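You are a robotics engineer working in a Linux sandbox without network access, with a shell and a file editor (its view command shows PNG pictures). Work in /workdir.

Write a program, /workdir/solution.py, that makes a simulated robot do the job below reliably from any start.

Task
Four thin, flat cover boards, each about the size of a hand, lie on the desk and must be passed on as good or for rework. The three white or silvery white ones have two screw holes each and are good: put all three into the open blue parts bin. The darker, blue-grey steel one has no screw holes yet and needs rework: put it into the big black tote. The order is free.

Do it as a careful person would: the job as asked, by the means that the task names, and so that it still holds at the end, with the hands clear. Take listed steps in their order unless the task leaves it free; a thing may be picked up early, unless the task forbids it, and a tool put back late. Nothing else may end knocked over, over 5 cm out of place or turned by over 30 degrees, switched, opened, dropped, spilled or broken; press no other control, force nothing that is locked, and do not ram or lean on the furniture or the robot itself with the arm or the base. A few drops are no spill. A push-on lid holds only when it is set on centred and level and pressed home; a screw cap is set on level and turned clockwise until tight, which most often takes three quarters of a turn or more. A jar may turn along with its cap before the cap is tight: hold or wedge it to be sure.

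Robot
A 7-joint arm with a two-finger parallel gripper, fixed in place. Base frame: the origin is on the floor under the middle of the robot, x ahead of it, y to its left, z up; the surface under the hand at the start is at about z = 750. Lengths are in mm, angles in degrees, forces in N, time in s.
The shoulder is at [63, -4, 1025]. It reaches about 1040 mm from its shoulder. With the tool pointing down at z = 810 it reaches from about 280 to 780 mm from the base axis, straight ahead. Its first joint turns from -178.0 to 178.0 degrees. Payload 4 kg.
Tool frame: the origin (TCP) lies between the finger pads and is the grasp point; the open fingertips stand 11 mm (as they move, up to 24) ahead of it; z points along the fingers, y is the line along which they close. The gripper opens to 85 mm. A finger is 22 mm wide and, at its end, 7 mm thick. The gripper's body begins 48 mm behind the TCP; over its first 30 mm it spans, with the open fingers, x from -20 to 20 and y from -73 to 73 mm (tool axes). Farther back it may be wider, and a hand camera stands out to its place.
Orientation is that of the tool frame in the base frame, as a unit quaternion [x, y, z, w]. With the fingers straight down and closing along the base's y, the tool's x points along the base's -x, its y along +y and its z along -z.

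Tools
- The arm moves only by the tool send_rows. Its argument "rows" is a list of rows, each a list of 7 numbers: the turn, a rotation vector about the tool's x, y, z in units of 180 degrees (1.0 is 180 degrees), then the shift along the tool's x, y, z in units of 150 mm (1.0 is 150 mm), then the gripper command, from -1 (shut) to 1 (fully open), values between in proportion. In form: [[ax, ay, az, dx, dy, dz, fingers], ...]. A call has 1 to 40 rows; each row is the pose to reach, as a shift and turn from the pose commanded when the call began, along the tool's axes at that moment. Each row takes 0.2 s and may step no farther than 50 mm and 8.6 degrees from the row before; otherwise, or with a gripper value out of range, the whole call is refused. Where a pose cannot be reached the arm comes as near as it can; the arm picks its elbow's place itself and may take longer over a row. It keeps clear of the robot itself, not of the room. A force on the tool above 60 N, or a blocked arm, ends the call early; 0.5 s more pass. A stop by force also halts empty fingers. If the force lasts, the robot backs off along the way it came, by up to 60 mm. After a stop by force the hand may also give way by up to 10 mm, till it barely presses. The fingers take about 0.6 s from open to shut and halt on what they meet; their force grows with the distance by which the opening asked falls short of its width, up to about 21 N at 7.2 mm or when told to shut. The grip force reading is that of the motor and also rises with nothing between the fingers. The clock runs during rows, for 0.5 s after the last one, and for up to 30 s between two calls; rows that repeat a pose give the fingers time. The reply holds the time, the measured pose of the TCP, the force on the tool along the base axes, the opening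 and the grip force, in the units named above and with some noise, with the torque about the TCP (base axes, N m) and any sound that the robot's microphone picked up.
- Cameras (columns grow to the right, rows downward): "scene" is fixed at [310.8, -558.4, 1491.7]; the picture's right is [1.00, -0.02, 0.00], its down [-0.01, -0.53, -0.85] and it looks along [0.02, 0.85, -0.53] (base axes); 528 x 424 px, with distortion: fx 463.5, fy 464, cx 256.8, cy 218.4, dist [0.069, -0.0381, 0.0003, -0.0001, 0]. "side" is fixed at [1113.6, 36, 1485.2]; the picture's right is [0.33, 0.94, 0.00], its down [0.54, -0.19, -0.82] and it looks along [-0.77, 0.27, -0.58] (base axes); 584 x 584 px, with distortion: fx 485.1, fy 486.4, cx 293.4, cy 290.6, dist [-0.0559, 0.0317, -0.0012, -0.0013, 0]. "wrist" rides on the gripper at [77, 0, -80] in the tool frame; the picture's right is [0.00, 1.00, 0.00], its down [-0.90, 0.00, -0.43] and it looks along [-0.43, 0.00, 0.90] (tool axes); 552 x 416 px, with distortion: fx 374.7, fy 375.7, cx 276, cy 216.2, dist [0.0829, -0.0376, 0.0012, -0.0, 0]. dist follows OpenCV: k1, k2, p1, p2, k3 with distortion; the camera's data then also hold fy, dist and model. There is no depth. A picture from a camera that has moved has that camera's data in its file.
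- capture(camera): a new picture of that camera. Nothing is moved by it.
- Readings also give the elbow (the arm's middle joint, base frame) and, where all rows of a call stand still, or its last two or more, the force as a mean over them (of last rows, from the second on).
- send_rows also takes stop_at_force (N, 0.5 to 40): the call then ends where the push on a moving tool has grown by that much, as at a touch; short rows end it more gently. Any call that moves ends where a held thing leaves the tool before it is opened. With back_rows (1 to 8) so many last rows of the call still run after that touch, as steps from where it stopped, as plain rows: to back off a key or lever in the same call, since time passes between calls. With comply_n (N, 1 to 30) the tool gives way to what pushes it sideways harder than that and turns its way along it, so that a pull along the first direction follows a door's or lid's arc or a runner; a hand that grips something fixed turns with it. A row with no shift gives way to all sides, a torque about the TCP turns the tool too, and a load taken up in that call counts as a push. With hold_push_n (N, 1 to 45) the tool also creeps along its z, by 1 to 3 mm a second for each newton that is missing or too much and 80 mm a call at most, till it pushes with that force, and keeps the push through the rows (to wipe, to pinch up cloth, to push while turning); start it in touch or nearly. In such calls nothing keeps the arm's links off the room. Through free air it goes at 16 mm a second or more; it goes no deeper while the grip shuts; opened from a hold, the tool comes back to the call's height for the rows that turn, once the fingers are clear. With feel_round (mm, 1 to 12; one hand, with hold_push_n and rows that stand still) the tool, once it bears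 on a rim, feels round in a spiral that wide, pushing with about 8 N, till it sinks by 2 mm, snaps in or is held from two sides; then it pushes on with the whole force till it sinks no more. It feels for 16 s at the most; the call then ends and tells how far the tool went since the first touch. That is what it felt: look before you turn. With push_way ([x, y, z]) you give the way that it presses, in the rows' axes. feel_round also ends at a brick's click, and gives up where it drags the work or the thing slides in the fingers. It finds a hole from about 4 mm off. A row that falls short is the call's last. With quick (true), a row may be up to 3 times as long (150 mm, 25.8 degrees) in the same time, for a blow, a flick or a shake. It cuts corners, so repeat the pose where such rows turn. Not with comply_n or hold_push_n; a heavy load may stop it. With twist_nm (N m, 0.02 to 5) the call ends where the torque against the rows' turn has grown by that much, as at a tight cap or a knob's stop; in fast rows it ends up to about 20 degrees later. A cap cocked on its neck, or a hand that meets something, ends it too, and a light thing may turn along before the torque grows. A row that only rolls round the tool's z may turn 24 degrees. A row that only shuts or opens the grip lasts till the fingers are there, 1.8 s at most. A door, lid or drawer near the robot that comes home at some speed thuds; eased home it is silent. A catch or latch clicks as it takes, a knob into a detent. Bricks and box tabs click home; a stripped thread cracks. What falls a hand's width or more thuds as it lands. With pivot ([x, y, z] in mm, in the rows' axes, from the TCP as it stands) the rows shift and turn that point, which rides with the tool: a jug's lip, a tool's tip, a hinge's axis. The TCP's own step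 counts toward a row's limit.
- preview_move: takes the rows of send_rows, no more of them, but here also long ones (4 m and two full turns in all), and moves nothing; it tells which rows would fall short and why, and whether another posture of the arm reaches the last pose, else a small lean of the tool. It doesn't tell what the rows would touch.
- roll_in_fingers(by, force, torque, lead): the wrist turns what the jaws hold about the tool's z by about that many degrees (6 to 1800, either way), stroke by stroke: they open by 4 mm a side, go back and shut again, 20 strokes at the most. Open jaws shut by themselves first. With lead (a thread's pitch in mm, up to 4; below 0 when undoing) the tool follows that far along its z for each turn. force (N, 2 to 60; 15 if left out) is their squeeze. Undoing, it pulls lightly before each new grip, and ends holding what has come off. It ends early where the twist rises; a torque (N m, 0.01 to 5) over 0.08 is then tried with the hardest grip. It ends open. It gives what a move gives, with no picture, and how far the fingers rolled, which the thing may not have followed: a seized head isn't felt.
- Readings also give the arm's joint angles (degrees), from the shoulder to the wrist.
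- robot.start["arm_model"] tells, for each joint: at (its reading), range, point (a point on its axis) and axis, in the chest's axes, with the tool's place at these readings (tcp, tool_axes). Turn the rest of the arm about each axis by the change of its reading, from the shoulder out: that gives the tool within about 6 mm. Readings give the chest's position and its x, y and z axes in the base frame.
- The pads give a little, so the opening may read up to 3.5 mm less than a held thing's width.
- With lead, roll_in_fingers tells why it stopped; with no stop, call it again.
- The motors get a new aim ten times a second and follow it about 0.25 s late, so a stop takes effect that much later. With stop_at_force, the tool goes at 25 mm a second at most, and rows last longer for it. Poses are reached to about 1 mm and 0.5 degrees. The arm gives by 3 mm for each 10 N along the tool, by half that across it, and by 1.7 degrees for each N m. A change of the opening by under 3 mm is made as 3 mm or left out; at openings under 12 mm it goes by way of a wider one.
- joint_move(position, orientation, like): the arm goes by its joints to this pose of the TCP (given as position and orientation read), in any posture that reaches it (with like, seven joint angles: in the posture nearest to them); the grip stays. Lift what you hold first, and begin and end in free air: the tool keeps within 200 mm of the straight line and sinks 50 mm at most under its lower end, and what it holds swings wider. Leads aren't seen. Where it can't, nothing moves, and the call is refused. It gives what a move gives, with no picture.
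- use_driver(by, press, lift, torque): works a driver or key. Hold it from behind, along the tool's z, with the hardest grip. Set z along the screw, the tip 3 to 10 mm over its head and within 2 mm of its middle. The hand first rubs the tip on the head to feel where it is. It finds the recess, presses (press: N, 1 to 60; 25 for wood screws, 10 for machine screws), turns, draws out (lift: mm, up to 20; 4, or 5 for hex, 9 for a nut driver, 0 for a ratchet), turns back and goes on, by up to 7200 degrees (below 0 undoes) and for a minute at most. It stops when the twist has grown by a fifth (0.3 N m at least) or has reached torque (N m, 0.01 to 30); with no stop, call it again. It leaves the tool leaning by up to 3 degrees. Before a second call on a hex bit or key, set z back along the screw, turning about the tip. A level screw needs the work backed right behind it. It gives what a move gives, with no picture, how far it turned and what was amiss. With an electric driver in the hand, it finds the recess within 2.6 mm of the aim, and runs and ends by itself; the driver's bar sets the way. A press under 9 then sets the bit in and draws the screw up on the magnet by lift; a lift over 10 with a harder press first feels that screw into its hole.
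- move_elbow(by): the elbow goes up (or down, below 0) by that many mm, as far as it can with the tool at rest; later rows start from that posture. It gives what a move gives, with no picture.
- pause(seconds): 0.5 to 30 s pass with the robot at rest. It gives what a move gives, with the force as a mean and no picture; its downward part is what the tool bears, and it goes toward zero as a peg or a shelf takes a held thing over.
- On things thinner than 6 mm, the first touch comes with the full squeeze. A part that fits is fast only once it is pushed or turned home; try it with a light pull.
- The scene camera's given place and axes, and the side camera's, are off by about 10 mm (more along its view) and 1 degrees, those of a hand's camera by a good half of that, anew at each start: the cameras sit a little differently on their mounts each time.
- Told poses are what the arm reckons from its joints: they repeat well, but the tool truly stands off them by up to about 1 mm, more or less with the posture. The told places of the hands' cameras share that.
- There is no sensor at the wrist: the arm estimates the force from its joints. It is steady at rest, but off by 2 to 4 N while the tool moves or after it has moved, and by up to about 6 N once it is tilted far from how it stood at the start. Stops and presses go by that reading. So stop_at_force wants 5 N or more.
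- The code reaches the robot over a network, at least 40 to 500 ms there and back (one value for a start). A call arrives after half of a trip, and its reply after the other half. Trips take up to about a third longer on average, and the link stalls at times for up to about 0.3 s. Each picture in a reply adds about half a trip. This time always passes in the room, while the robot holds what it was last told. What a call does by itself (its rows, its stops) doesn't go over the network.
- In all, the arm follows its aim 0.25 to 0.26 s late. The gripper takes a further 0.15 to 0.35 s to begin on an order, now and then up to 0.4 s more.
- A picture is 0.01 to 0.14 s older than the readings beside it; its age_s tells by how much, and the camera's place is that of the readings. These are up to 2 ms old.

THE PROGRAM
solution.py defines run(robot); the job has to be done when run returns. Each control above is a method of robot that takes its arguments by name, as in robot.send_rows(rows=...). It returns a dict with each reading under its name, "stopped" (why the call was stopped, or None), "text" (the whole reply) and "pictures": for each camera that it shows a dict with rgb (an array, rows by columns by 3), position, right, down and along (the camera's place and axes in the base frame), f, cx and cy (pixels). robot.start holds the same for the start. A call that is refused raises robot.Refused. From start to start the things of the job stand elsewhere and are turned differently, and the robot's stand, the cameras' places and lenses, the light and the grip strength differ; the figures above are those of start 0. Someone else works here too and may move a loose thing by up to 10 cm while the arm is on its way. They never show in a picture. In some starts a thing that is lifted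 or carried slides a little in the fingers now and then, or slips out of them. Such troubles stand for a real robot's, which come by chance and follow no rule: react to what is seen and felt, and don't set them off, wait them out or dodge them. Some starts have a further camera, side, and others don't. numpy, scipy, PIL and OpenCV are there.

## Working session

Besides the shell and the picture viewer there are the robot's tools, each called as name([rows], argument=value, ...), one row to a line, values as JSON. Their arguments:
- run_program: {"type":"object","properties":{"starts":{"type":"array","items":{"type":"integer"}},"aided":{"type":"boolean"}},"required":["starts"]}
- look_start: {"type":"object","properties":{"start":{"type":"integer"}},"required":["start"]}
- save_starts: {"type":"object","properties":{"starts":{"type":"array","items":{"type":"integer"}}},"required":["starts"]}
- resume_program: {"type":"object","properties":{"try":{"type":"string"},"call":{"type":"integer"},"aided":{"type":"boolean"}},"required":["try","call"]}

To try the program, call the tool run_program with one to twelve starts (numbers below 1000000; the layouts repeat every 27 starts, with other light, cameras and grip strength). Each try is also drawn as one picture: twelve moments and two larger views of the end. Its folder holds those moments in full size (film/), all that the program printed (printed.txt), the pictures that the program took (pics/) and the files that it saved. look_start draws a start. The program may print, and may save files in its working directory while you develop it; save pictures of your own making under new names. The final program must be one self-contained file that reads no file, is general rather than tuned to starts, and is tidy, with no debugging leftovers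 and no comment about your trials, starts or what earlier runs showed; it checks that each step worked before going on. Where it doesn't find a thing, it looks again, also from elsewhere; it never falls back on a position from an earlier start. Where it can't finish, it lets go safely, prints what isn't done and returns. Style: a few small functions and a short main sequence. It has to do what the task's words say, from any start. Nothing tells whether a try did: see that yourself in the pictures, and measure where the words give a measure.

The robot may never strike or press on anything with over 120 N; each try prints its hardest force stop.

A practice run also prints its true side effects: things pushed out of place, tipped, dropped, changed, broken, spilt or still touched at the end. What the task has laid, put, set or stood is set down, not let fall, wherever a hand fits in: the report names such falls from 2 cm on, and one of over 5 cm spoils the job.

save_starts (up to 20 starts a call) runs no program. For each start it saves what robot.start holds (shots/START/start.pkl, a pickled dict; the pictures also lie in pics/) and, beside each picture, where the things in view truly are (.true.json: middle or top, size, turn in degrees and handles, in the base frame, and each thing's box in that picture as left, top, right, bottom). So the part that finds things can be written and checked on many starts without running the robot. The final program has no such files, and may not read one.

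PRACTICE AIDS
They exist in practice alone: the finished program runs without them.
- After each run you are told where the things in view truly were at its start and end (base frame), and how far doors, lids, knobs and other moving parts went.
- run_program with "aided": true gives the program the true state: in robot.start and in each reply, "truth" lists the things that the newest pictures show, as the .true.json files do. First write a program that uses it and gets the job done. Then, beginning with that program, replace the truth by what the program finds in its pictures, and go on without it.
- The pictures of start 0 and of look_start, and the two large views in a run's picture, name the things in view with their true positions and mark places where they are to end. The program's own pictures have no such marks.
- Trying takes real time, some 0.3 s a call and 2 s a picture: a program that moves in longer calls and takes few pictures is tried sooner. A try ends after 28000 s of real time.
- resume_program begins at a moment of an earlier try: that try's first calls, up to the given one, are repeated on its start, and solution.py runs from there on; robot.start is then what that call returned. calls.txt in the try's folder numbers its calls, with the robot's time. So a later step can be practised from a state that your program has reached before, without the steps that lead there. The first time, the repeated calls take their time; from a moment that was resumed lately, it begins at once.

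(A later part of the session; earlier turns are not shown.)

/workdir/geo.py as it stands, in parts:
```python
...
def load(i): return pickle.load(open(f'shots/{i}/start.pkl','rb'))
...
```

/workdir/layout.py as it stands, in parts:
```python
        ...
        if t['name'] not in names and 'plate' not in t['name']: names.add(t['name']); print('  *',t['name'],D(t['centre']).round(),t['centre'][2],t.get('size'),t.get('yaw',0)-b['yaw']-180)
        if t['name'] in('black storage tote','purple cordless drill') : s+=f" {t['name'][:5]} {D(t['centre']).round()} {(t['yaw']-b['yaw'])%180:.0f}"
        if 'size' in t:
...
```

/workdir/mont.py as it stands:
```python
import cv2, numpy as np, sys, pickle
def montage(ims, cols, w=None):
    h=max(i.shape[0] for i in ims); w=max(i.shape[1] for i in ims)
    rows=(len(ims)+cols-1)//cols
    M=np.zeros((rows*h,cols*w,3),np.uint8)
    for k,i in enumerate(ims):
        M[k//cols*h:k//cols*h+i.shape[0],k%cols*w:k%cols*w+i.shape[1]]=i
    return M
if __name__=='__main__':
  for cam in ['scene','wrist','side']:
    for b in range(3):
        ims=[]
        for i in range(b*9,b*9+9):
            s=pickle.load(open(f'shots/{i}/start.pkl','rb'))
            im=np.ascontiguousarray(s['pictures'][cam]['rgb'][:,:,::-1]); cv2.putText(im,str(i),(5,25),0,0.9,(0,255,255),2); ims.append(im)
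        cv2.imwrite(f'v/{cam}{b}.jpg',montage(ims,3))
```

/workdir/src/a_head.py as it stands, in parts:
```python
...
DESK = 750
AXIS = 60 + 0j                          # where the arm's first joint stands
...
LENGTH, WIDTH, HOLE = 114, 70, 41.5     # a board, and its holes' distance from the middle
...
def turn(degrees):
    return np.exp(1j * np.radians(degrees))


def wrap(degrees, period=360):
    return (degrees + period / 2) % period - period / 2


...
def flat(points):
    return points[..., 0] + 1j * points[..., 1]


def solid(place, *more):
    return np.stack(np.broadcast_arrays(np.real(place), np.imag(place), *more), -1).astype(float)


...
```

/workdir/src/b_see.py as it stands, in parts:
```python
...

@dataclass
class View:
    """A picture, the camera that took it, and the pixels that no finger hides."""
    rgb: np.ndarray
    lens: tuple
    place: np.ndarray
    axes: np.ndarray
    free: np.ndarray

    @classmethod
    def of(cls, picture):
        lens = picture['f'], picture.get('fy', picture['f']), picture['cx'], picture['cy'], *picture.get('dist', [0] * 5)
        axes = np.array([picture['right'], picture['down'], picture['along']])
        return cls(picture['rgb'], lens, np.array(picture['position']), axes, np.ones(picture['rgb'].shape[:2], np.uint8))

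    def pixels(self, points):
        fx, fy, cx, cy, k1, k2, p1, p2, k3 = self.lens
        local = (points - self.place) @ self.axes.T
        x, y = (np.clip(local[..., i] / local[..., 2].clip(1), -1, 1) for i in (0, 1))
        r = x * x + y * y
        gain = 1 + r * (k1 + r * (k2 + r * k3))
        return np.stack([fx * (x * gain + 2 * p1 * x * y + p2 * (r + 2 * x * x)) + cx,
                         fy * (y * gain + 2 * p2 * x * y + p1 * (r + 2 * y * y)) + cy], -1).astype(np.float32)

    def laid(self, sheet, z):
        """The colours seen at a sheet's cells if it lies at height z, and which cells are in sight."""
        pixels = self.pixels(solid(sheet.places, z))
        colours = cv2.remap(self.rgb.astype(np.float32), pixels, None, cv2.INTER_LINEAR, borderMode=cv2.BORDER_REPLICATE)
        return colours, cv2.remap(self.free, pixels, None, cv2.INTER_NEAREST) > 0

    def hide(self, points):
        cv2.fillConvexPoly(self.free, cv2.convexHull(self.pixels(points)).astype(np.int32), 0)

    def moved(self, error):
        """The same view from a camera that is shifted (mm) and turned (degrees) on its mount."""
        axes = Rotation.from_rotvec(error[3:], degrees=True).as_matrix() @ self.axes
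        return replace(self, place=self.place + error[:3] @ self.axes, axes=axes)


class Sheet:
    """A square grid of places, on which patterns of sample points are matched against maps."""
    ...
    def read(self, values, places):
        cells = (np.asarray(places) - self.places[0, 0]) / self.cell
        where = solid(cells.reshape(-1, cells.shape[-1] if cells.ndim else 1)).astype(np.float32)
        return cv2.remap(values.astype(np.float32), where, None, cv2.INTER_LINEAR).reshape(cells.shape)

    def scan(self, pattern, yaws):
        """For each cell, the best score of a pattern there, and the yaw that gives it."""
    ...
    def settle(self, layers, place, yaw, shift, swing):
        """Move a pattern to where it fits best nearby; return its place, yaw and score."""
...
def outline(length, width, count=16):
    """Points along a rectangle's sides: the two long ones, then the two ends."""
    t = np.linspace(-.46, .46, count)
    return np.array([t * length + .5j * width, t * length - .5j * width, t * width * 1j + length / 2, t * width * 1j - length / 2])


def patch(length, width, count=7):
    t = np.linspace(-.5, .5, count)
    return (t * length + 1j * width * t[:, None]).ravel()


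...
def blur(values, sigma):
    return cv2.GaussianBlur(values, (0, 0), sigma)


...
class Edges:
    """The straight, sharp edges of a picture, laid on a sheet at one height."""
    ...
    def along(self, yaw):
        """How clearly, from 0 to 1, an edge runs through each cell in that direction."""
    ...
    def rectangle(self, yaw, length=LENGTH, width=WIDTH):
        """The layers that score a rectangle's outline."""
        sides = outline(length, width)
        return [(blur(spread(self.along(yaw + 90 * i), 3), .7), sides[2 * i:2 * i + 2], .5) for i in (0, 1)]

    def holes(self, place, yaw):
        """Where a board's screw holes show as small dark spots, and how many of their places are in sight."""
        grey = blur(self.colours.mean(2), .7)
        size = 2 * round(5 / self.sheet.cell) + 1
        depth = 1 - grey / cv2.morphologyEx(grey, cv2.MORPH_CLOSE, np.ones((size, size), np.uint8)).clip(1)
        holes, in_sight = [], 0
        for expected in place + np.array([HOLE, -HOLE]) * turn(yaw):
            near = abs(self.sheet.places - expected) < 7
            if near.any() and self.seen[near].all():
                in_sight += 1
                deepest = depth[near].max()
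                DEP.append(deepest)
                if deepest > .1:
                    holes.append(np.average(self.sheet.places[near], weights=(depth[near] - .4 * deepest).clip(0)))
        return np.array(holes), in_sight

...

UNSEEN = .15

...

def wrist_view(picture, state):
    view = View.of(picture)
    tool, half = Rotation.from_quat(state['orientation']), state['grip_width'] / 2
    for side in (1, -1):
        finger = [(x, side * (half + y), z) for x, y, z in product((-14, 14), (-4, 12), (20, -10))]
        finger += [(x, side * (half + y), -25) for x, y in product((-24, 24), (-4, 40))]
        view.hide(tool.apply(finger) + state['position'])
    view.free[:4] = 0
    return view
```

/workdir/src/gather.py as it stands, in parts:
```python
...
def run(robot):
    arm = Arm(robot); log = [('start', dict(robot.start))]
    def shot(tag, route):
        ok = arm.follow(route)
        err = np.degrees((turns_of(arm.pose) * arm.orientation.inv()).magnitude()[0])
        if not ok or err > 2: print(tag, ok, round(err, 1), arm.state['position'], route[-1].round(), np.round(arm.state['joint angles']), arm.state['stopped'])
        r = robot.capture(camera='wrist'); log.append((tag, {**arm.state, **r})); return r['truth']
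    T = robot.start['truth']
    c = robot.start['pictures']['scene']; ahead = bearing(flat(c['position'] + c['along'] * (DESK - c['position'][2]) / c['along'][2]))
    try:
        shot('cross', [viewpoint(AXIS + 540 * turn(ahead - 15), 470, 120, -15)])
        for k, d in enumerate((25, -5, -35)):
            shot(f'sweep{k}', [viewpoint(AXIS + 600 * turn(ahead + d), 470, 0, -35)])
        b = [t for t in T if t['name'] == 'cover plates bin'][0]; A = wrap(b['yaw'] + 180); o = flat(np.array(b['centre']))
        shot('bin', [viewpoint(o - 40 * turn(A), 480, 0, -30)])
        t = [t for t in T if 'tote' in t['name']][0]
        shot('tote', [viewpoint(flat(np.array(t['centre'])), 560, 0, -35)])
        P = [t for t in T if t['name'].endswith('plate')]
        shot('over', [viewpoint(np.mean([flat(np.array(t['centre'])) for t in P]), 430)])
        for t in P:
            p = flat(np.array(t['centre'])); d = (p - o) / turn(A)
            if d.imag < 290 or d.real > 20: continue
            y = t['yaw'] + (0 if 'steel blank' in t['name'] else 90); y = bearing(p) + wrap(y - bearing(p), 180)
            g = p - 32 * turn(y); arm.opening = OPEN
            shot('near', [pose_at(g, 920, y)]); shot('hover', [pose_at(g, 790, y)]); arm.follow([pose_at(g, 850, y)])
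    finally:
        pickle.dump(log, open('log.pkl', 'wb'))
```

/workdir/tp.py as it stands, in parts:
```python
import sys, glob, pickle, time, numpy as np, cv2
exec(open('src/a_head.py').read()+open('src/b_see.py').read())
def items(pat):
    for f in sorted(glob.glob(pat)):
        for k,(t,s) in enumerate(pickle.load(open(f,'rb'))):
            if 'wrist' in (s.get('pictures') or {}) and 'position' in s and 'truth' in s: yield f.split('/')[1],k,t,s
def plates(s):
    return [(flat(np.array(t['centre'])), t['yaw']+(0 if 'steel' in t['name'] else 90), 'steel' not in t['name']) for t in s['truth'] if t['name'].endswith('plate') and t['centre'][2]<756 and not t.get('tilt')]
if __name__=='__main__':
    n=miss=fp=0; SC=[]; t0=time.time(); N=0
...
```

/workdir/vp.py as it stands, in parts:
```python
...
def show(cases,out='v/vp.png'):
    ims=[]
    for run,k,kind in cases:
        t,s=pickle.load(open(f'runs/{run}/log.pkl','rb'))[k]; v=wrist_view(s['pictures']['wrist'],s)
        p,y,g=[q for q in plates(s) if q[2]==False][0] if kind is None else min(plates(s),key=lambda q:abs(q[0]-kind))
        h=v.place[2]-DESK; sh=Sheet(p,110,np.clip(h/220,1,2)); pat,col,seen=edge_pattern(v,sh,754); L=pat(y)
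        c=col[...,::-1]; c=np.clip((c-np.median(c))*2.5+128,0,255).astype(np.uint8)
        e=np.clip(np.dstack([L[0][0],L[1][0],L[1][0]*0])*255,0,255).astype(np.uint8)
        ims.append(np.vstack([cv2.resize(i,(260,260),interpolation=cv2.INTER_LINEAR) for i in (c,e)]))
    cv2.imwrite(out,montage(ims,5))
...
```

View /workdir/v/vp.png

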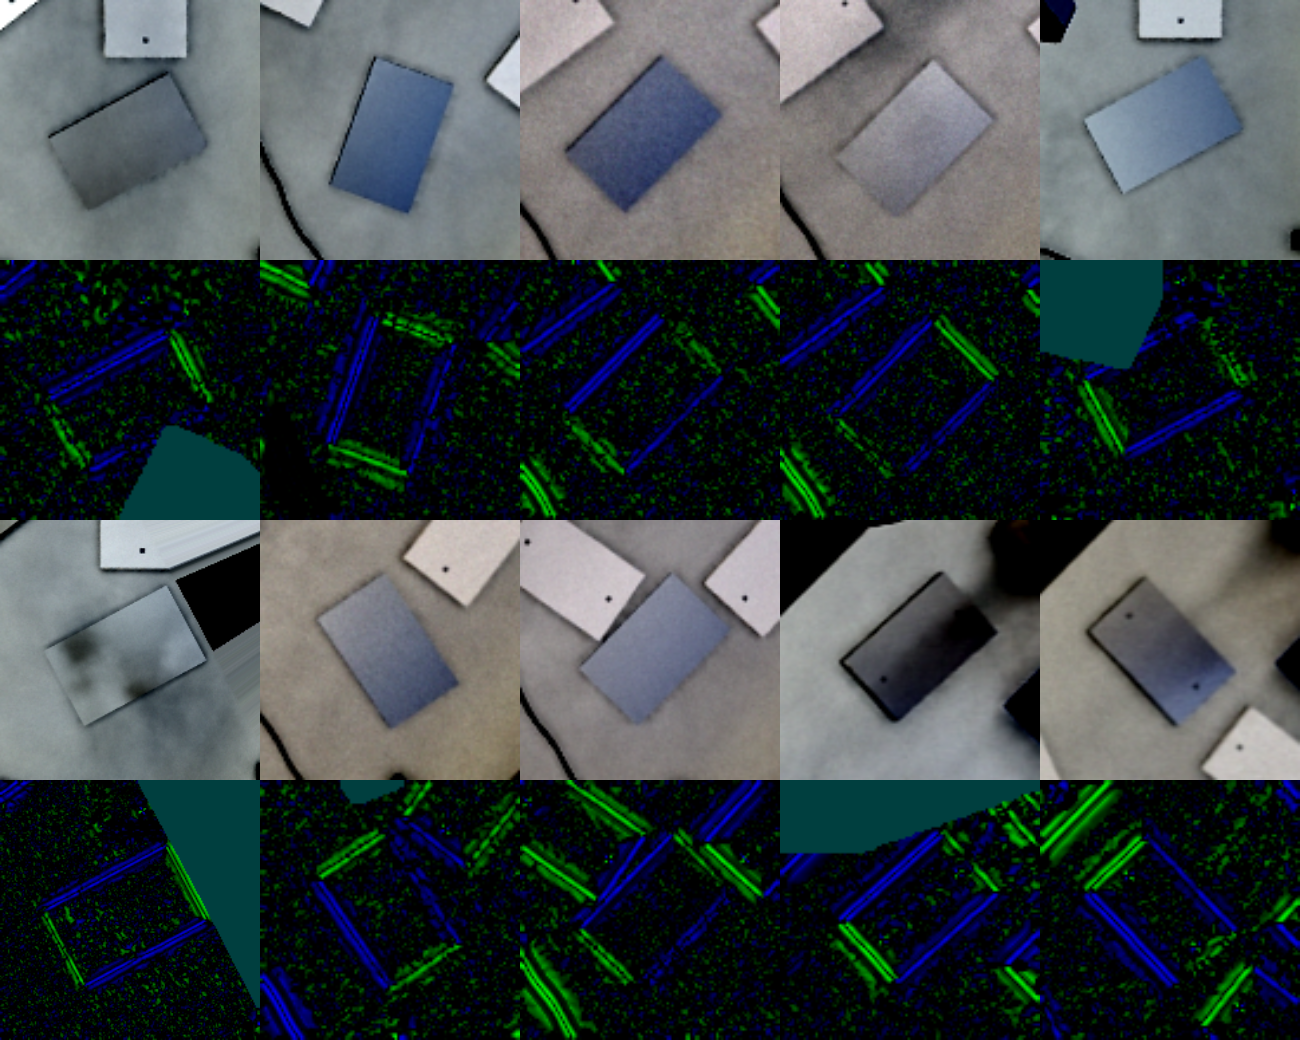

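```bash
cd /workdir && python - <<'EOF'
s=open('src/b_see.py').read()
i=s.index('    def holes(self'); j=s.index('UNSEEN = ')
s=s[:i]+'''    def spots(self, place, yaw):
        """Depth and place of the darkest small spot at each of a board's hole places that is in sight."""
        grey, size = blur(self.colours.mean(2), .7), 2 * round(5 / self.sheet.cell) + 1
        depth = 1 - grey / cv2.morphologyEx(grey, cv2.MORPH_CLOSE, np.ones((size, size), np.uint8)).clip(1)
        spots = []
        for expected in place + np.array([HOLE, -HOLE]) * turn(yaw):
            near = abs(self.sheet.places - expected) < 7
            if near.any() and self.seen[near].all():
                weights = (depth[near] - .4 * depth[near].max()).clip(0) + 1e-9
                spots.append((depth[near].max(), np.average(self.sheet.places[near], weights=weights)))
        return spots

    def marks(self, place, yaw):
        """How clearly each side of a board shows, for the sides that are in sight."""
        marks, slips = [], np.linspace(-2.5, 2.5, 11)[:, None]
        for side, across in zip(outline(LENGTH, WIDTH, 24), (1j, 1j, 1, 1)):
            side = side[self.sheet.read(self.seen, place + side * turn(yaw)) > .99]
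            if len(side) > 7:
                values = self.sheet.read(self.along(yaw + 90 * (across == 1)), place + (side + slips * across) * turn(yaw))
                marks.append(np.median(values, axis=1).max())
        return np.array(marks)

    def board(self, place, yaw, shift=4, swing=3):
        """The best guess at a board near that place and yaw; its score tells whether it is one."""
        place, yaw, _ = self.sheet.settle(self.rectangle(yaw), place, yaw, shift, swing)
        marks, spots = self.marks(place, yaw), self.spots(place, yaw)
        inside = place + patch(LENGTH - 20, WIDTH - 20, 11) * turn(yaw)
        light = np.median(self.sheet.read(self.colours.min(2), inside)) > .5 * self.bright
        smooth = np.percentile(self.sheet.read(self.strength, inside), 75) < .04
        score = np.prod(marks.clip(.05)) ** (1 / len(marks)) if len(marks) > 1 and spots and light and smooth else 0
        holes = np.array([spot for depth, spot in spots if depth > .11])
        if len(holes) == 2 and abs(abs(holes[0] - holes[1]) - 2 * HOLE) < 5:
            return Board(holes.mean(), yaw + wrap(np.angle(holes[0] - holes[1], deg=True) - yaw), True, 1.4 * score, holes)
        good = bool(spots) and np.mean([depth for depth, _ in spots]) > .09
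        return Board(place, yaw, good, score, whole=len(marks) == 4 and len(spots) == 2 and not good)


'''+s[j:]
i=s.index('@dataclass\nclass Board'); j=s.index('def wrist_view')
s=s[:i]+'''@dataclass
class Board:
    place: complex
    yaw: float
    good: bool
    score: float
    holes: np.ndarray = None
    whole: bool = True


def find_boards(view):
    """All boards that lie flat in the picture."""
    height = view.place[2] - DESK
    sheet = Sheet(flat(view.place - view.axes[2] * height / view.axes[2, 2]), min(.9 * height, 400), np.clip(height / 220, 1, 2))
    edges = Edges(view, sheet, DESK + 4)
    scores, yaws = sheet.scan(edges.rectangle, np.arange(0, 180, 3.))
    scores *= blur(edges.colours.min(2), 10 / sheet.cell) > .4 * edges.bright
    guesses, boards = [], []
    while len(guesses) < 20 and scores.max() > .3:
        peak = np.unravel_index(scores.argmax(), scores.shape)
        guesses.append(edges.board(sheet.places[peak], yaws[peak]))
        scores[abs(sheet.places - sheet.places[peak]) < (50 if guesses[-1].score > .65 else 12)] = 0
    for board in sorted(guesses, key=lambda board: -board.score):
        if board.whole and board.score > (.6 if board.good else .45) and all(abs(board.place - other.place) > 55 for other in boards):
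            boards.append(board)
    return boards


def mount_error(sightings):
    """How the hand's camera is off its told place, from screw holes seen in several pictures."""
    def on_desk(error):
        views = [view.moved(error) for view, _ in sightings]
        rays = [directions @ view.axes for view, (_, directions) in zip(views, sightings)]
        return np.array([flat(view.place + ray * (DESK + 5 - view.place[2]) / ray[:, 2:]) for view, ray in zip(views, rays)])

    def misfit(error):
        holes = on_desk(error)
        gaps = np.array([holes[i] - holes[j, ::order] for i, j, order in pairs]).ravel()
        return np.r_[gaps.real, gaps.imag, abs(holes[:, 0] - holes[:, 1]) - 2 * HOLE, error[:3] / 8, error[3:]]

    if not sightings:
        return np.zeros(6)
    told = on_desk(np.zeros(6))
    pairs = [(i, j, order) for i, j in combinations(range(len(told)), 2) for order in (1, -1)
             if abs(told[i] - told[j, ::order]).max() < 24]
    return least_squares(misfit, np.zeros(6), loss='soft_l1', f_scale=.7).x


def blue(rgb):
    return (rgb[..., 2] > 1.6 * rgb[..., 0] + 12) & (rgb[..., 2] > rgb[..., 1])


def purple(rgb):
    return np.minimum(rgb[..., 0], rgb[..., 2]) > 1.25 * rgb[..., 1] + 6


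def black(rgb):
    return rgb.max(-1) < 75


def rim(colour, z, length, width):
    return [(colour, z, outline(length - 10, width - 10), .5), (colour, z, outline(length + 10, width + 10), -.5),
            (colour, z, outline(length - 30, width - 30), .5), (colour, z, outline(length + 30, width + 30), -.5)]


LOOKS = {   # colour, height, points in the thing's own axes, weight
    'bin': rim(blue, DESK + 85, 250, 190),
    'tote': rim(black, DESK + 168, 336, 252),
    'monitor': [(blue, DESK + 85, patch(20, 600, 12) + 15, 1), (blue, DESK + 85, patch(20, 600, 12) - 15, -1)],
    'drill': [(purple, DESK + 193, patch(90, 44) - 20, .5), (purple, DESK + 193, outline(125, 70) - 16, -.5),
              (black, DESK + 193, patch(50, 20) + 72, .25), (black, DESK + 193, outline(50, 62)[:2] + 72, -.15),
              (purple, DESK + 55, patch(80, 54), .25)],
}


def locate(name, views, sheet):
    """Place, yaw and score of a thing: its colours must show at its points in all the views that see them."""
    maps = {}
    for colour, z in {layer[:2] for layer in LOOKS[name]}:
        laid = [view.laid(sheet, z) for view in views]
        share = sum(colour(rgb) & seen for rgb, seen in laid) / (sum(seen for _, seen in laid) + .2)
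        maps[colour, z] = blur((share ** 2).astype(np.float32), .7)
    layers = [(maps[colour, z], points, weight) for colour, z, points, weight in LOOKS[name]]
    scores, yaws = sheet.scan(lambda yaw: layers, np.arange(0, 360, 4.))
    peak = np.unravel_index((scores * (abs(abs(sheet.places - AXIS) - 650) < 250)).argmax(), scores.shape)
    return sheet.settle(layers, sheet.places[peak], yaws[peak], 2 * sheet.cell, 4)


'''+s[j:]
open('src/b_see.py','w').write(s)
EOF
cat > tb.py <<'EOF'
from tp import *
from multiprocessing import Pool
cv2.setNumThreads(1)
def sight(v,b):
    return v,(solid(b.holes,754)-v.place)@v.axes.T
def job(f):
    L=pickle.load(open(f,'rb')); out=f.split('/')[1]
    W=[(t,wrist_view(s['pictures']['wrist'],s),s) for t,s in L]
    T={t['name']:t for _,s in L for t in s['truth']}
    b=T['cover plates bin']; A=b['yaw']+180; o=flat(np.array(b['centre']))
    tr={'bin':(o,A+90,180),'tote':(flat(np.array(T['black storage tote']['centre'])),T['black storage tote']['yaw'],180),'drill':(o+(-169-21j)*turn(A),A+95,360),'monitor':(o+(150+155j)*turn(A),A,360)}
    def rep(views,sheet):
        r=''
        for n,(p,y,per) in tr.items():
            q,yy,sc=locate(n,views,sheet or Sheet(p,420,3)); d=(q-p)/turn(A); r+=f' {n[:3]} {d.real:4.0f},{d.imag:4.0f} {wrap(yy-y,per):4.1f} s{sc:.2f}|'
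        return r
    S=[sight(v,b) for t,v,s in W if t in('start','cross','sweep0','sweep1','sweep2','over2') for b in find_boards(v) if b.holes is not None]
    e=mount_error(S); t0=time.time()
    out+=f' n{len(S)} {e.round(1)}\n  coarse'+rep([View.of(L[0][1]['pictures']['scene'])]+[v.moved(e) for t,v,s in W if t in('start','cross','sweep0','sweep1','sweep2')],Sheet(AXIS+300+300j,800,6))+f' {time.time()-t0:.1f}'
    S+=[sight(v,b) for t,v,s in W if t in('bin','over') for b in find_boards(v) if b.holes is not None]; e=mount_error(S)
    out+='\n  fine  '+rep([v.moved(e) for t,v,s in W if t not in('near','hover')],None)+f'\n  {e.round(1)} '
    for t,v,s in W:
        if t in('near','hover'):
            p,y,g=min(plates(s),key=lambda q:abs(q[0]-flat(np.array(s['position']))))
            b=Edges(v.moved(e),Sheet(p,90,1),754).board(p+2+1j,y+1,6,4); x=flat(Rotation.from_quat(s['orientation']).apply([1,0,0])); d=(b.place-p)/x
            out+=f" {t[0]}{'sw'[g]}{'' if b.good==g else '!'} {d.real:.1f},{d.imag:.1f},{wrap(b.yaw-y,180):.1f} s{b.score:.2f}|"
    return out
if __name__=='__main__':
    F=[f for f in sorted(glob.glob(sys.argv[1])) if len(pickle.load(open(f,'rb')))>5]
    print('\n'.join(Pool(2).map(job,F)))
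EOF
python tb.py 'runs/01[03]*/log.pkl'
```

```text
010_start13 n10 [ 1.8 -5.4  5.8 -0.5  0.2 -0. ]
  coarse bin   -6, -35 -3.2 s0.44| tot   10, -48 -1.2 s0.35| dri   -2,   8 -3.2 s0.27| mon   -1,  36 -1.3 s0.73| 4.8
  fine   bin    1,   1  0.0 s0.59| tot   -1,   1 -0.1 s0.37| dri    9,  34 -142.4 s0.22| mon   -1,  54 -1.1 s0.61|
  [ 2.6 -7.   6.  -0.3  0.3 -0.1]  ns 0.6,0.3,0.1 s0.59| hs! 1.4,0.7,0.2 s0.51|
010_start14 n10 [-0.6  2.7  0.5 -0.7 -0.6 -0.6]
  coarse bin    6, -28  1.9 s0.40| tot   -0, -38 -0.9 s0.41| dri    1,   1  2.3 s0.36| mon   -4,  36  0.1 s0.65| 5.0
  fine   bin    4,  12  0.3 s0.59| tot   -1,   1  0.8 s0.33| dri    2,  10  4.1 s0.36| mon   -1,-208  1.0 s0.54|
  [-0.3  2.6  0.5 -0.7 -0.5 -0.6]  ns 0.2,-1.2,-0.2 s0.66| hs 1.0,7.3,-0.3 s0.00|
010_start15 n9 [ 5.   0.7 -1.8 -0.5  0.1  0.1]
  coarse bin   13, -15  0.5 s0.44| tot    4,  -2 -0.1 s0.36| dri    5,  18 -0.7 s0.35| mon    3,  50 -0.3 s0.69| 4.8
  fine   bin    1,  -0  0.6 s0.58| tot   -2,   0  0.1 s0.34| dri   -1,  40 -6.7 s0.19| mon   -4, -39 -0.6 s0.35|
  [ 4.   0.5 -1.5 -0.5  0.   0. ]  ns -0.8,-1.4,0.8 s0.65| hs -0.4,-1.0,0.5 s0.46|
010_start21 n9 [-3.2 -2.7  7.4  0.3 -0.1  0.6]
  coarse bin  -18, -31  0.1 s0.45| tot  -19,  -8 -0.6 s0.47| dri  -19,   2 -2.3 s0.35| mon   -4,  68 -1.3 s0.48| 5.0
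  fine   bin    0,  -1  0.0 s0.60| tot   -1,   1  0.8 s0.40| dri    4,  43 -149.6 s0.20| mon   -2,  30 -1.2 s0.57|
  [-3.5 -3.3  7.2  0.4 -0.2  0.5]  ns -0.4,-1.0,0.2 s0.75| hs 0.1,-1.4,-1.5 s0.38|
010_start26 n9 [ 0.5  3.7 16.2  0.1 -0.  -0. ]
  coarse bin  -13,  -8  2.6 s0.38| tot  -40,   3  1.3 s0.42| dri  -34,  11 -8.0 s0.33| mon   -6,   5 -2.4 s0.52| 5.0
  fine   bin    3,   7 -0.1 s0.59| tot   -2,  -0  0.2 s0.44| dri    7,  35 -143.6 s0.22| mon    1, 158 -1.1 s0.65|
  [ 1.3  3.6 16.6  0.1  0.  -0. ]  ns -1.2,-1.4,-0.4 s0.62| hs -1.2,-1.4,-0.5 s0.58|
010_start6 n10 [ 0.4  3.3 -5.   0.3  0.1  0.3]
  coarse bin   -3, -39 -0.2 s0.38| tot  -14, -47 -0.5 s0.45| dri   -6,   0 -0.5 s0.34| mon  -13,  34  1.1 s0.63| 5.2
  fine   bin    5,   6  1.3 s0.57| tot    3,  -1  0.0 s0.32| dri    2,  10  4.0 s0.37| mon   -1,-104  0.7 s0.64|
  [-1.1  3.3 -5.5  0.3 -0.   0.3]  ns 1.0,-1.3,-0.9 s0.53| hs! 2.0,-1.1,-0.1 s0.56|
013_start13 n7 [ 0.5 -3.5  7.3 -0.7  0.1 -0.2]
  coarse bin   -0, -34 -1.2 s0.48| tot    8, -10 -3.0 s0.39| dri   -2,   7 -3.2 s0.26| mon   -3,  30 -0.4 s0.81| 5.1
  fine   bin    2,   0  0.0 s0.62| tot    0,  -0 -1.0 s0.61| dri   27,  15 14.0 s0.24| mon   -1,  36 -0.6 s0.82|
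  [ 1.7 -5.2  6.6 -0.5  0.2 -0.2]  nw -0.5,0.4,-0.1 s1.19| hw -0.7,0.9,-0.4 s1.23| ns -0.6,0.6,-0.1 s0.63| hs 0.1,0.9,0.4 s0.56|
013_start17 n6 [ 0.9  2.2  0.4 -0.2  0.1 -0.2]
  coarse bin   -5,  -4  1.1 s0.42| tot   -7,   9  0.1 s0.35| dri   -7,   9  0.8 s0.30| mon   -7,  -9 -0.9 s0.65| 5.2
  fine   bin    3,  -2  0.6 s0.58| tot    2,   1 -0.6 s0.62| dri    1,   6 -1.5 s0.40| mon   -3, -71 -0.5 s0.54|
  [ 0.4  1.5  0.5 -0.1  0.  -0.2]  nw 0.3,-2.7,-0.0 s1.19| hw 1.2,-2.5,-0.1 s1.03| ns -0.1,0.7,1.0 s0.52| hs 4.5,1.3,0.4 s0.48|
013_start18 n7 [-0.7 -1.2 -0.3  0.  -0.1  0.4]
  coarse bin    4, -18  1.1 s0.43| tot   15,  14 -1.0 s0.44| dri    0,  15 -1.6 s0.36| mon    0,  11 -0.8 s0.76| 4.9
  fine   bin    4,   3  0.6 s0.55| tot    1,   3  0.1 s0.59| dri   -6,   5 16.6 s0.43| mon   -2,  36 -0.3 s0.74|
  [-2.  -3.2 -0.3  0.2 -0.2  0.4]  nw 2.4,1.1,0.6 s1.17| hw 1.0,0.2,-0.2 s0.00| ns 1.4,2.4,0.4 s0.78| hs 1.9,1.9,0.2 s0.65|
013_start22 n8 [ 2.1  3.8  0.9  0.1 -0.   0.6]
  coarse bin    3,  -1 -0.6 s0.53| tot   31,   8  2.5 s0.27| dri   -4,  -0  3.0 s0.30| mon  -50,-130 178.3 s0.35| 5.1
  fine   bin    3,  -1  0.6 s0.58| tot   -2,   2  0.0 s0.56| dri   -5,  -0  5.4 s0.35| mon   -6, -66 -0.2 s0.44|
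  [ 1.8  5.1  1.  -0.  -0.1  0.6]  nw -1.8,1.1,0.0 s1.15| hw -1.8,1.0,0.0 s0.76| ns -4.2,-0.1,0.6 s0.56| hs! -1.5,0.6,-0.3 s0.51|
013_start3 n9 [-4.4  1.1  3.7 -0.4 -0.8 -0.3]
  coarse bin    7,  -4  1.1 s0.52| tot   13,  39 -0.2 s0.41| dri  -12,  10 -12.0 s0.20| mon   12,  71  0.0 s0.62| 5.0
  fine   bin    6,  -1 -0.1 s0.59| tot    0,  -1 -0.1 s0.59| dri   -9,  -6 14.4 s0.29| mon   -4, -88 -0.5 s0.53|
  [-4.3  0.7  3.7 -0.3 -0.8 -0.3]  ns -0.3,0.1,0.2 s0.61| hs 1.5,0.1,0.1 s0.49|
013_start8 n6 [-4.3  3.8  0.5 -0.3 -0.2  0.8]
  coarse bin   -2,  -1  0.5 s0.56| tot  -15,   0  0.7 s0.45| dri   -8, -15 176.4 s0.34| mon   -6, -11 -1.0 s0.69| 5.1
  fine   bin    2,  -3  0.0 s0.66| tot    1,  -1  0.1 s0.64| dri   -1,   4 -1.9 s0.30| mon   -2,  36 -0.3 s0.70|
  [-3.1  2.4 -1.  -0.2 -0.1  0.8]  nw -0.6,-2.2,-0.4 s1.24| hw -1.4,-3.0,-0.4 s1.20| ns -2.7,-2.7,-0.3 s0.75| hs -2.5,-2.8,-0.6 s0.57|
```

```bash
cd /workdir && cat > t4.py <<'EOF'
from tb import *
from mont import montage
ims=[]
for run,e in (('013_start13',[1.7,-5.2,6.6,-.5,.2,-.2]),('013_start18',[-2,-3.2,-.3,.2,-.2,.4]),('013_start3',[-4.3,.7,3.7,-.3,-.8,-.3]),('010_start21',[-3.5,-3.3,7.2,.4,-.2,.5])):
    L=pickle.load(open(f'runs/{run}/log.pkl','rb')); T={t['name']:t for _,s in L for t in s['truth']}
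    b=T['cover plates bin']; A=b['yaw']+180; o=flat(np.array(b['centre'])); p=o+(-169-21j)*turn(A)
    sh=Sheet(0,190,1.5); sh.places=p+(sh.places+20)*turn(A+95); row=[]
    for t,s in L:
        if t in('near','hover','tote','sweep0','sweep1'): continue
        v=wrist_view(s['pictures']['wrist'],s).moved(np.array(e)); c,seen=v.laid(sh,943)
        c[purple(c)]=.5*c[purple(c)]+[127,0,127]; c[black(c)]+=[0,60,0]; c[~seen]=[255,255,200]; c=np.ascontiguousarray(c[...,::-1].astype(np.uint8))
        cv2.rectangle(c,(int((170-69)/1.5),int((190-28)/1.5)),(int((170+106)/1.5),int((190+28)/1.5)),(0,255,255)); cv2.putText(c,t,(5,20),0,.6,(0,0,255)); row.append(c)
    ims+=row[:5]
cv2.imwrite('v/d.jpg',montage(ims,5))
EOF
python t4.py
```

```text
(no output)
```

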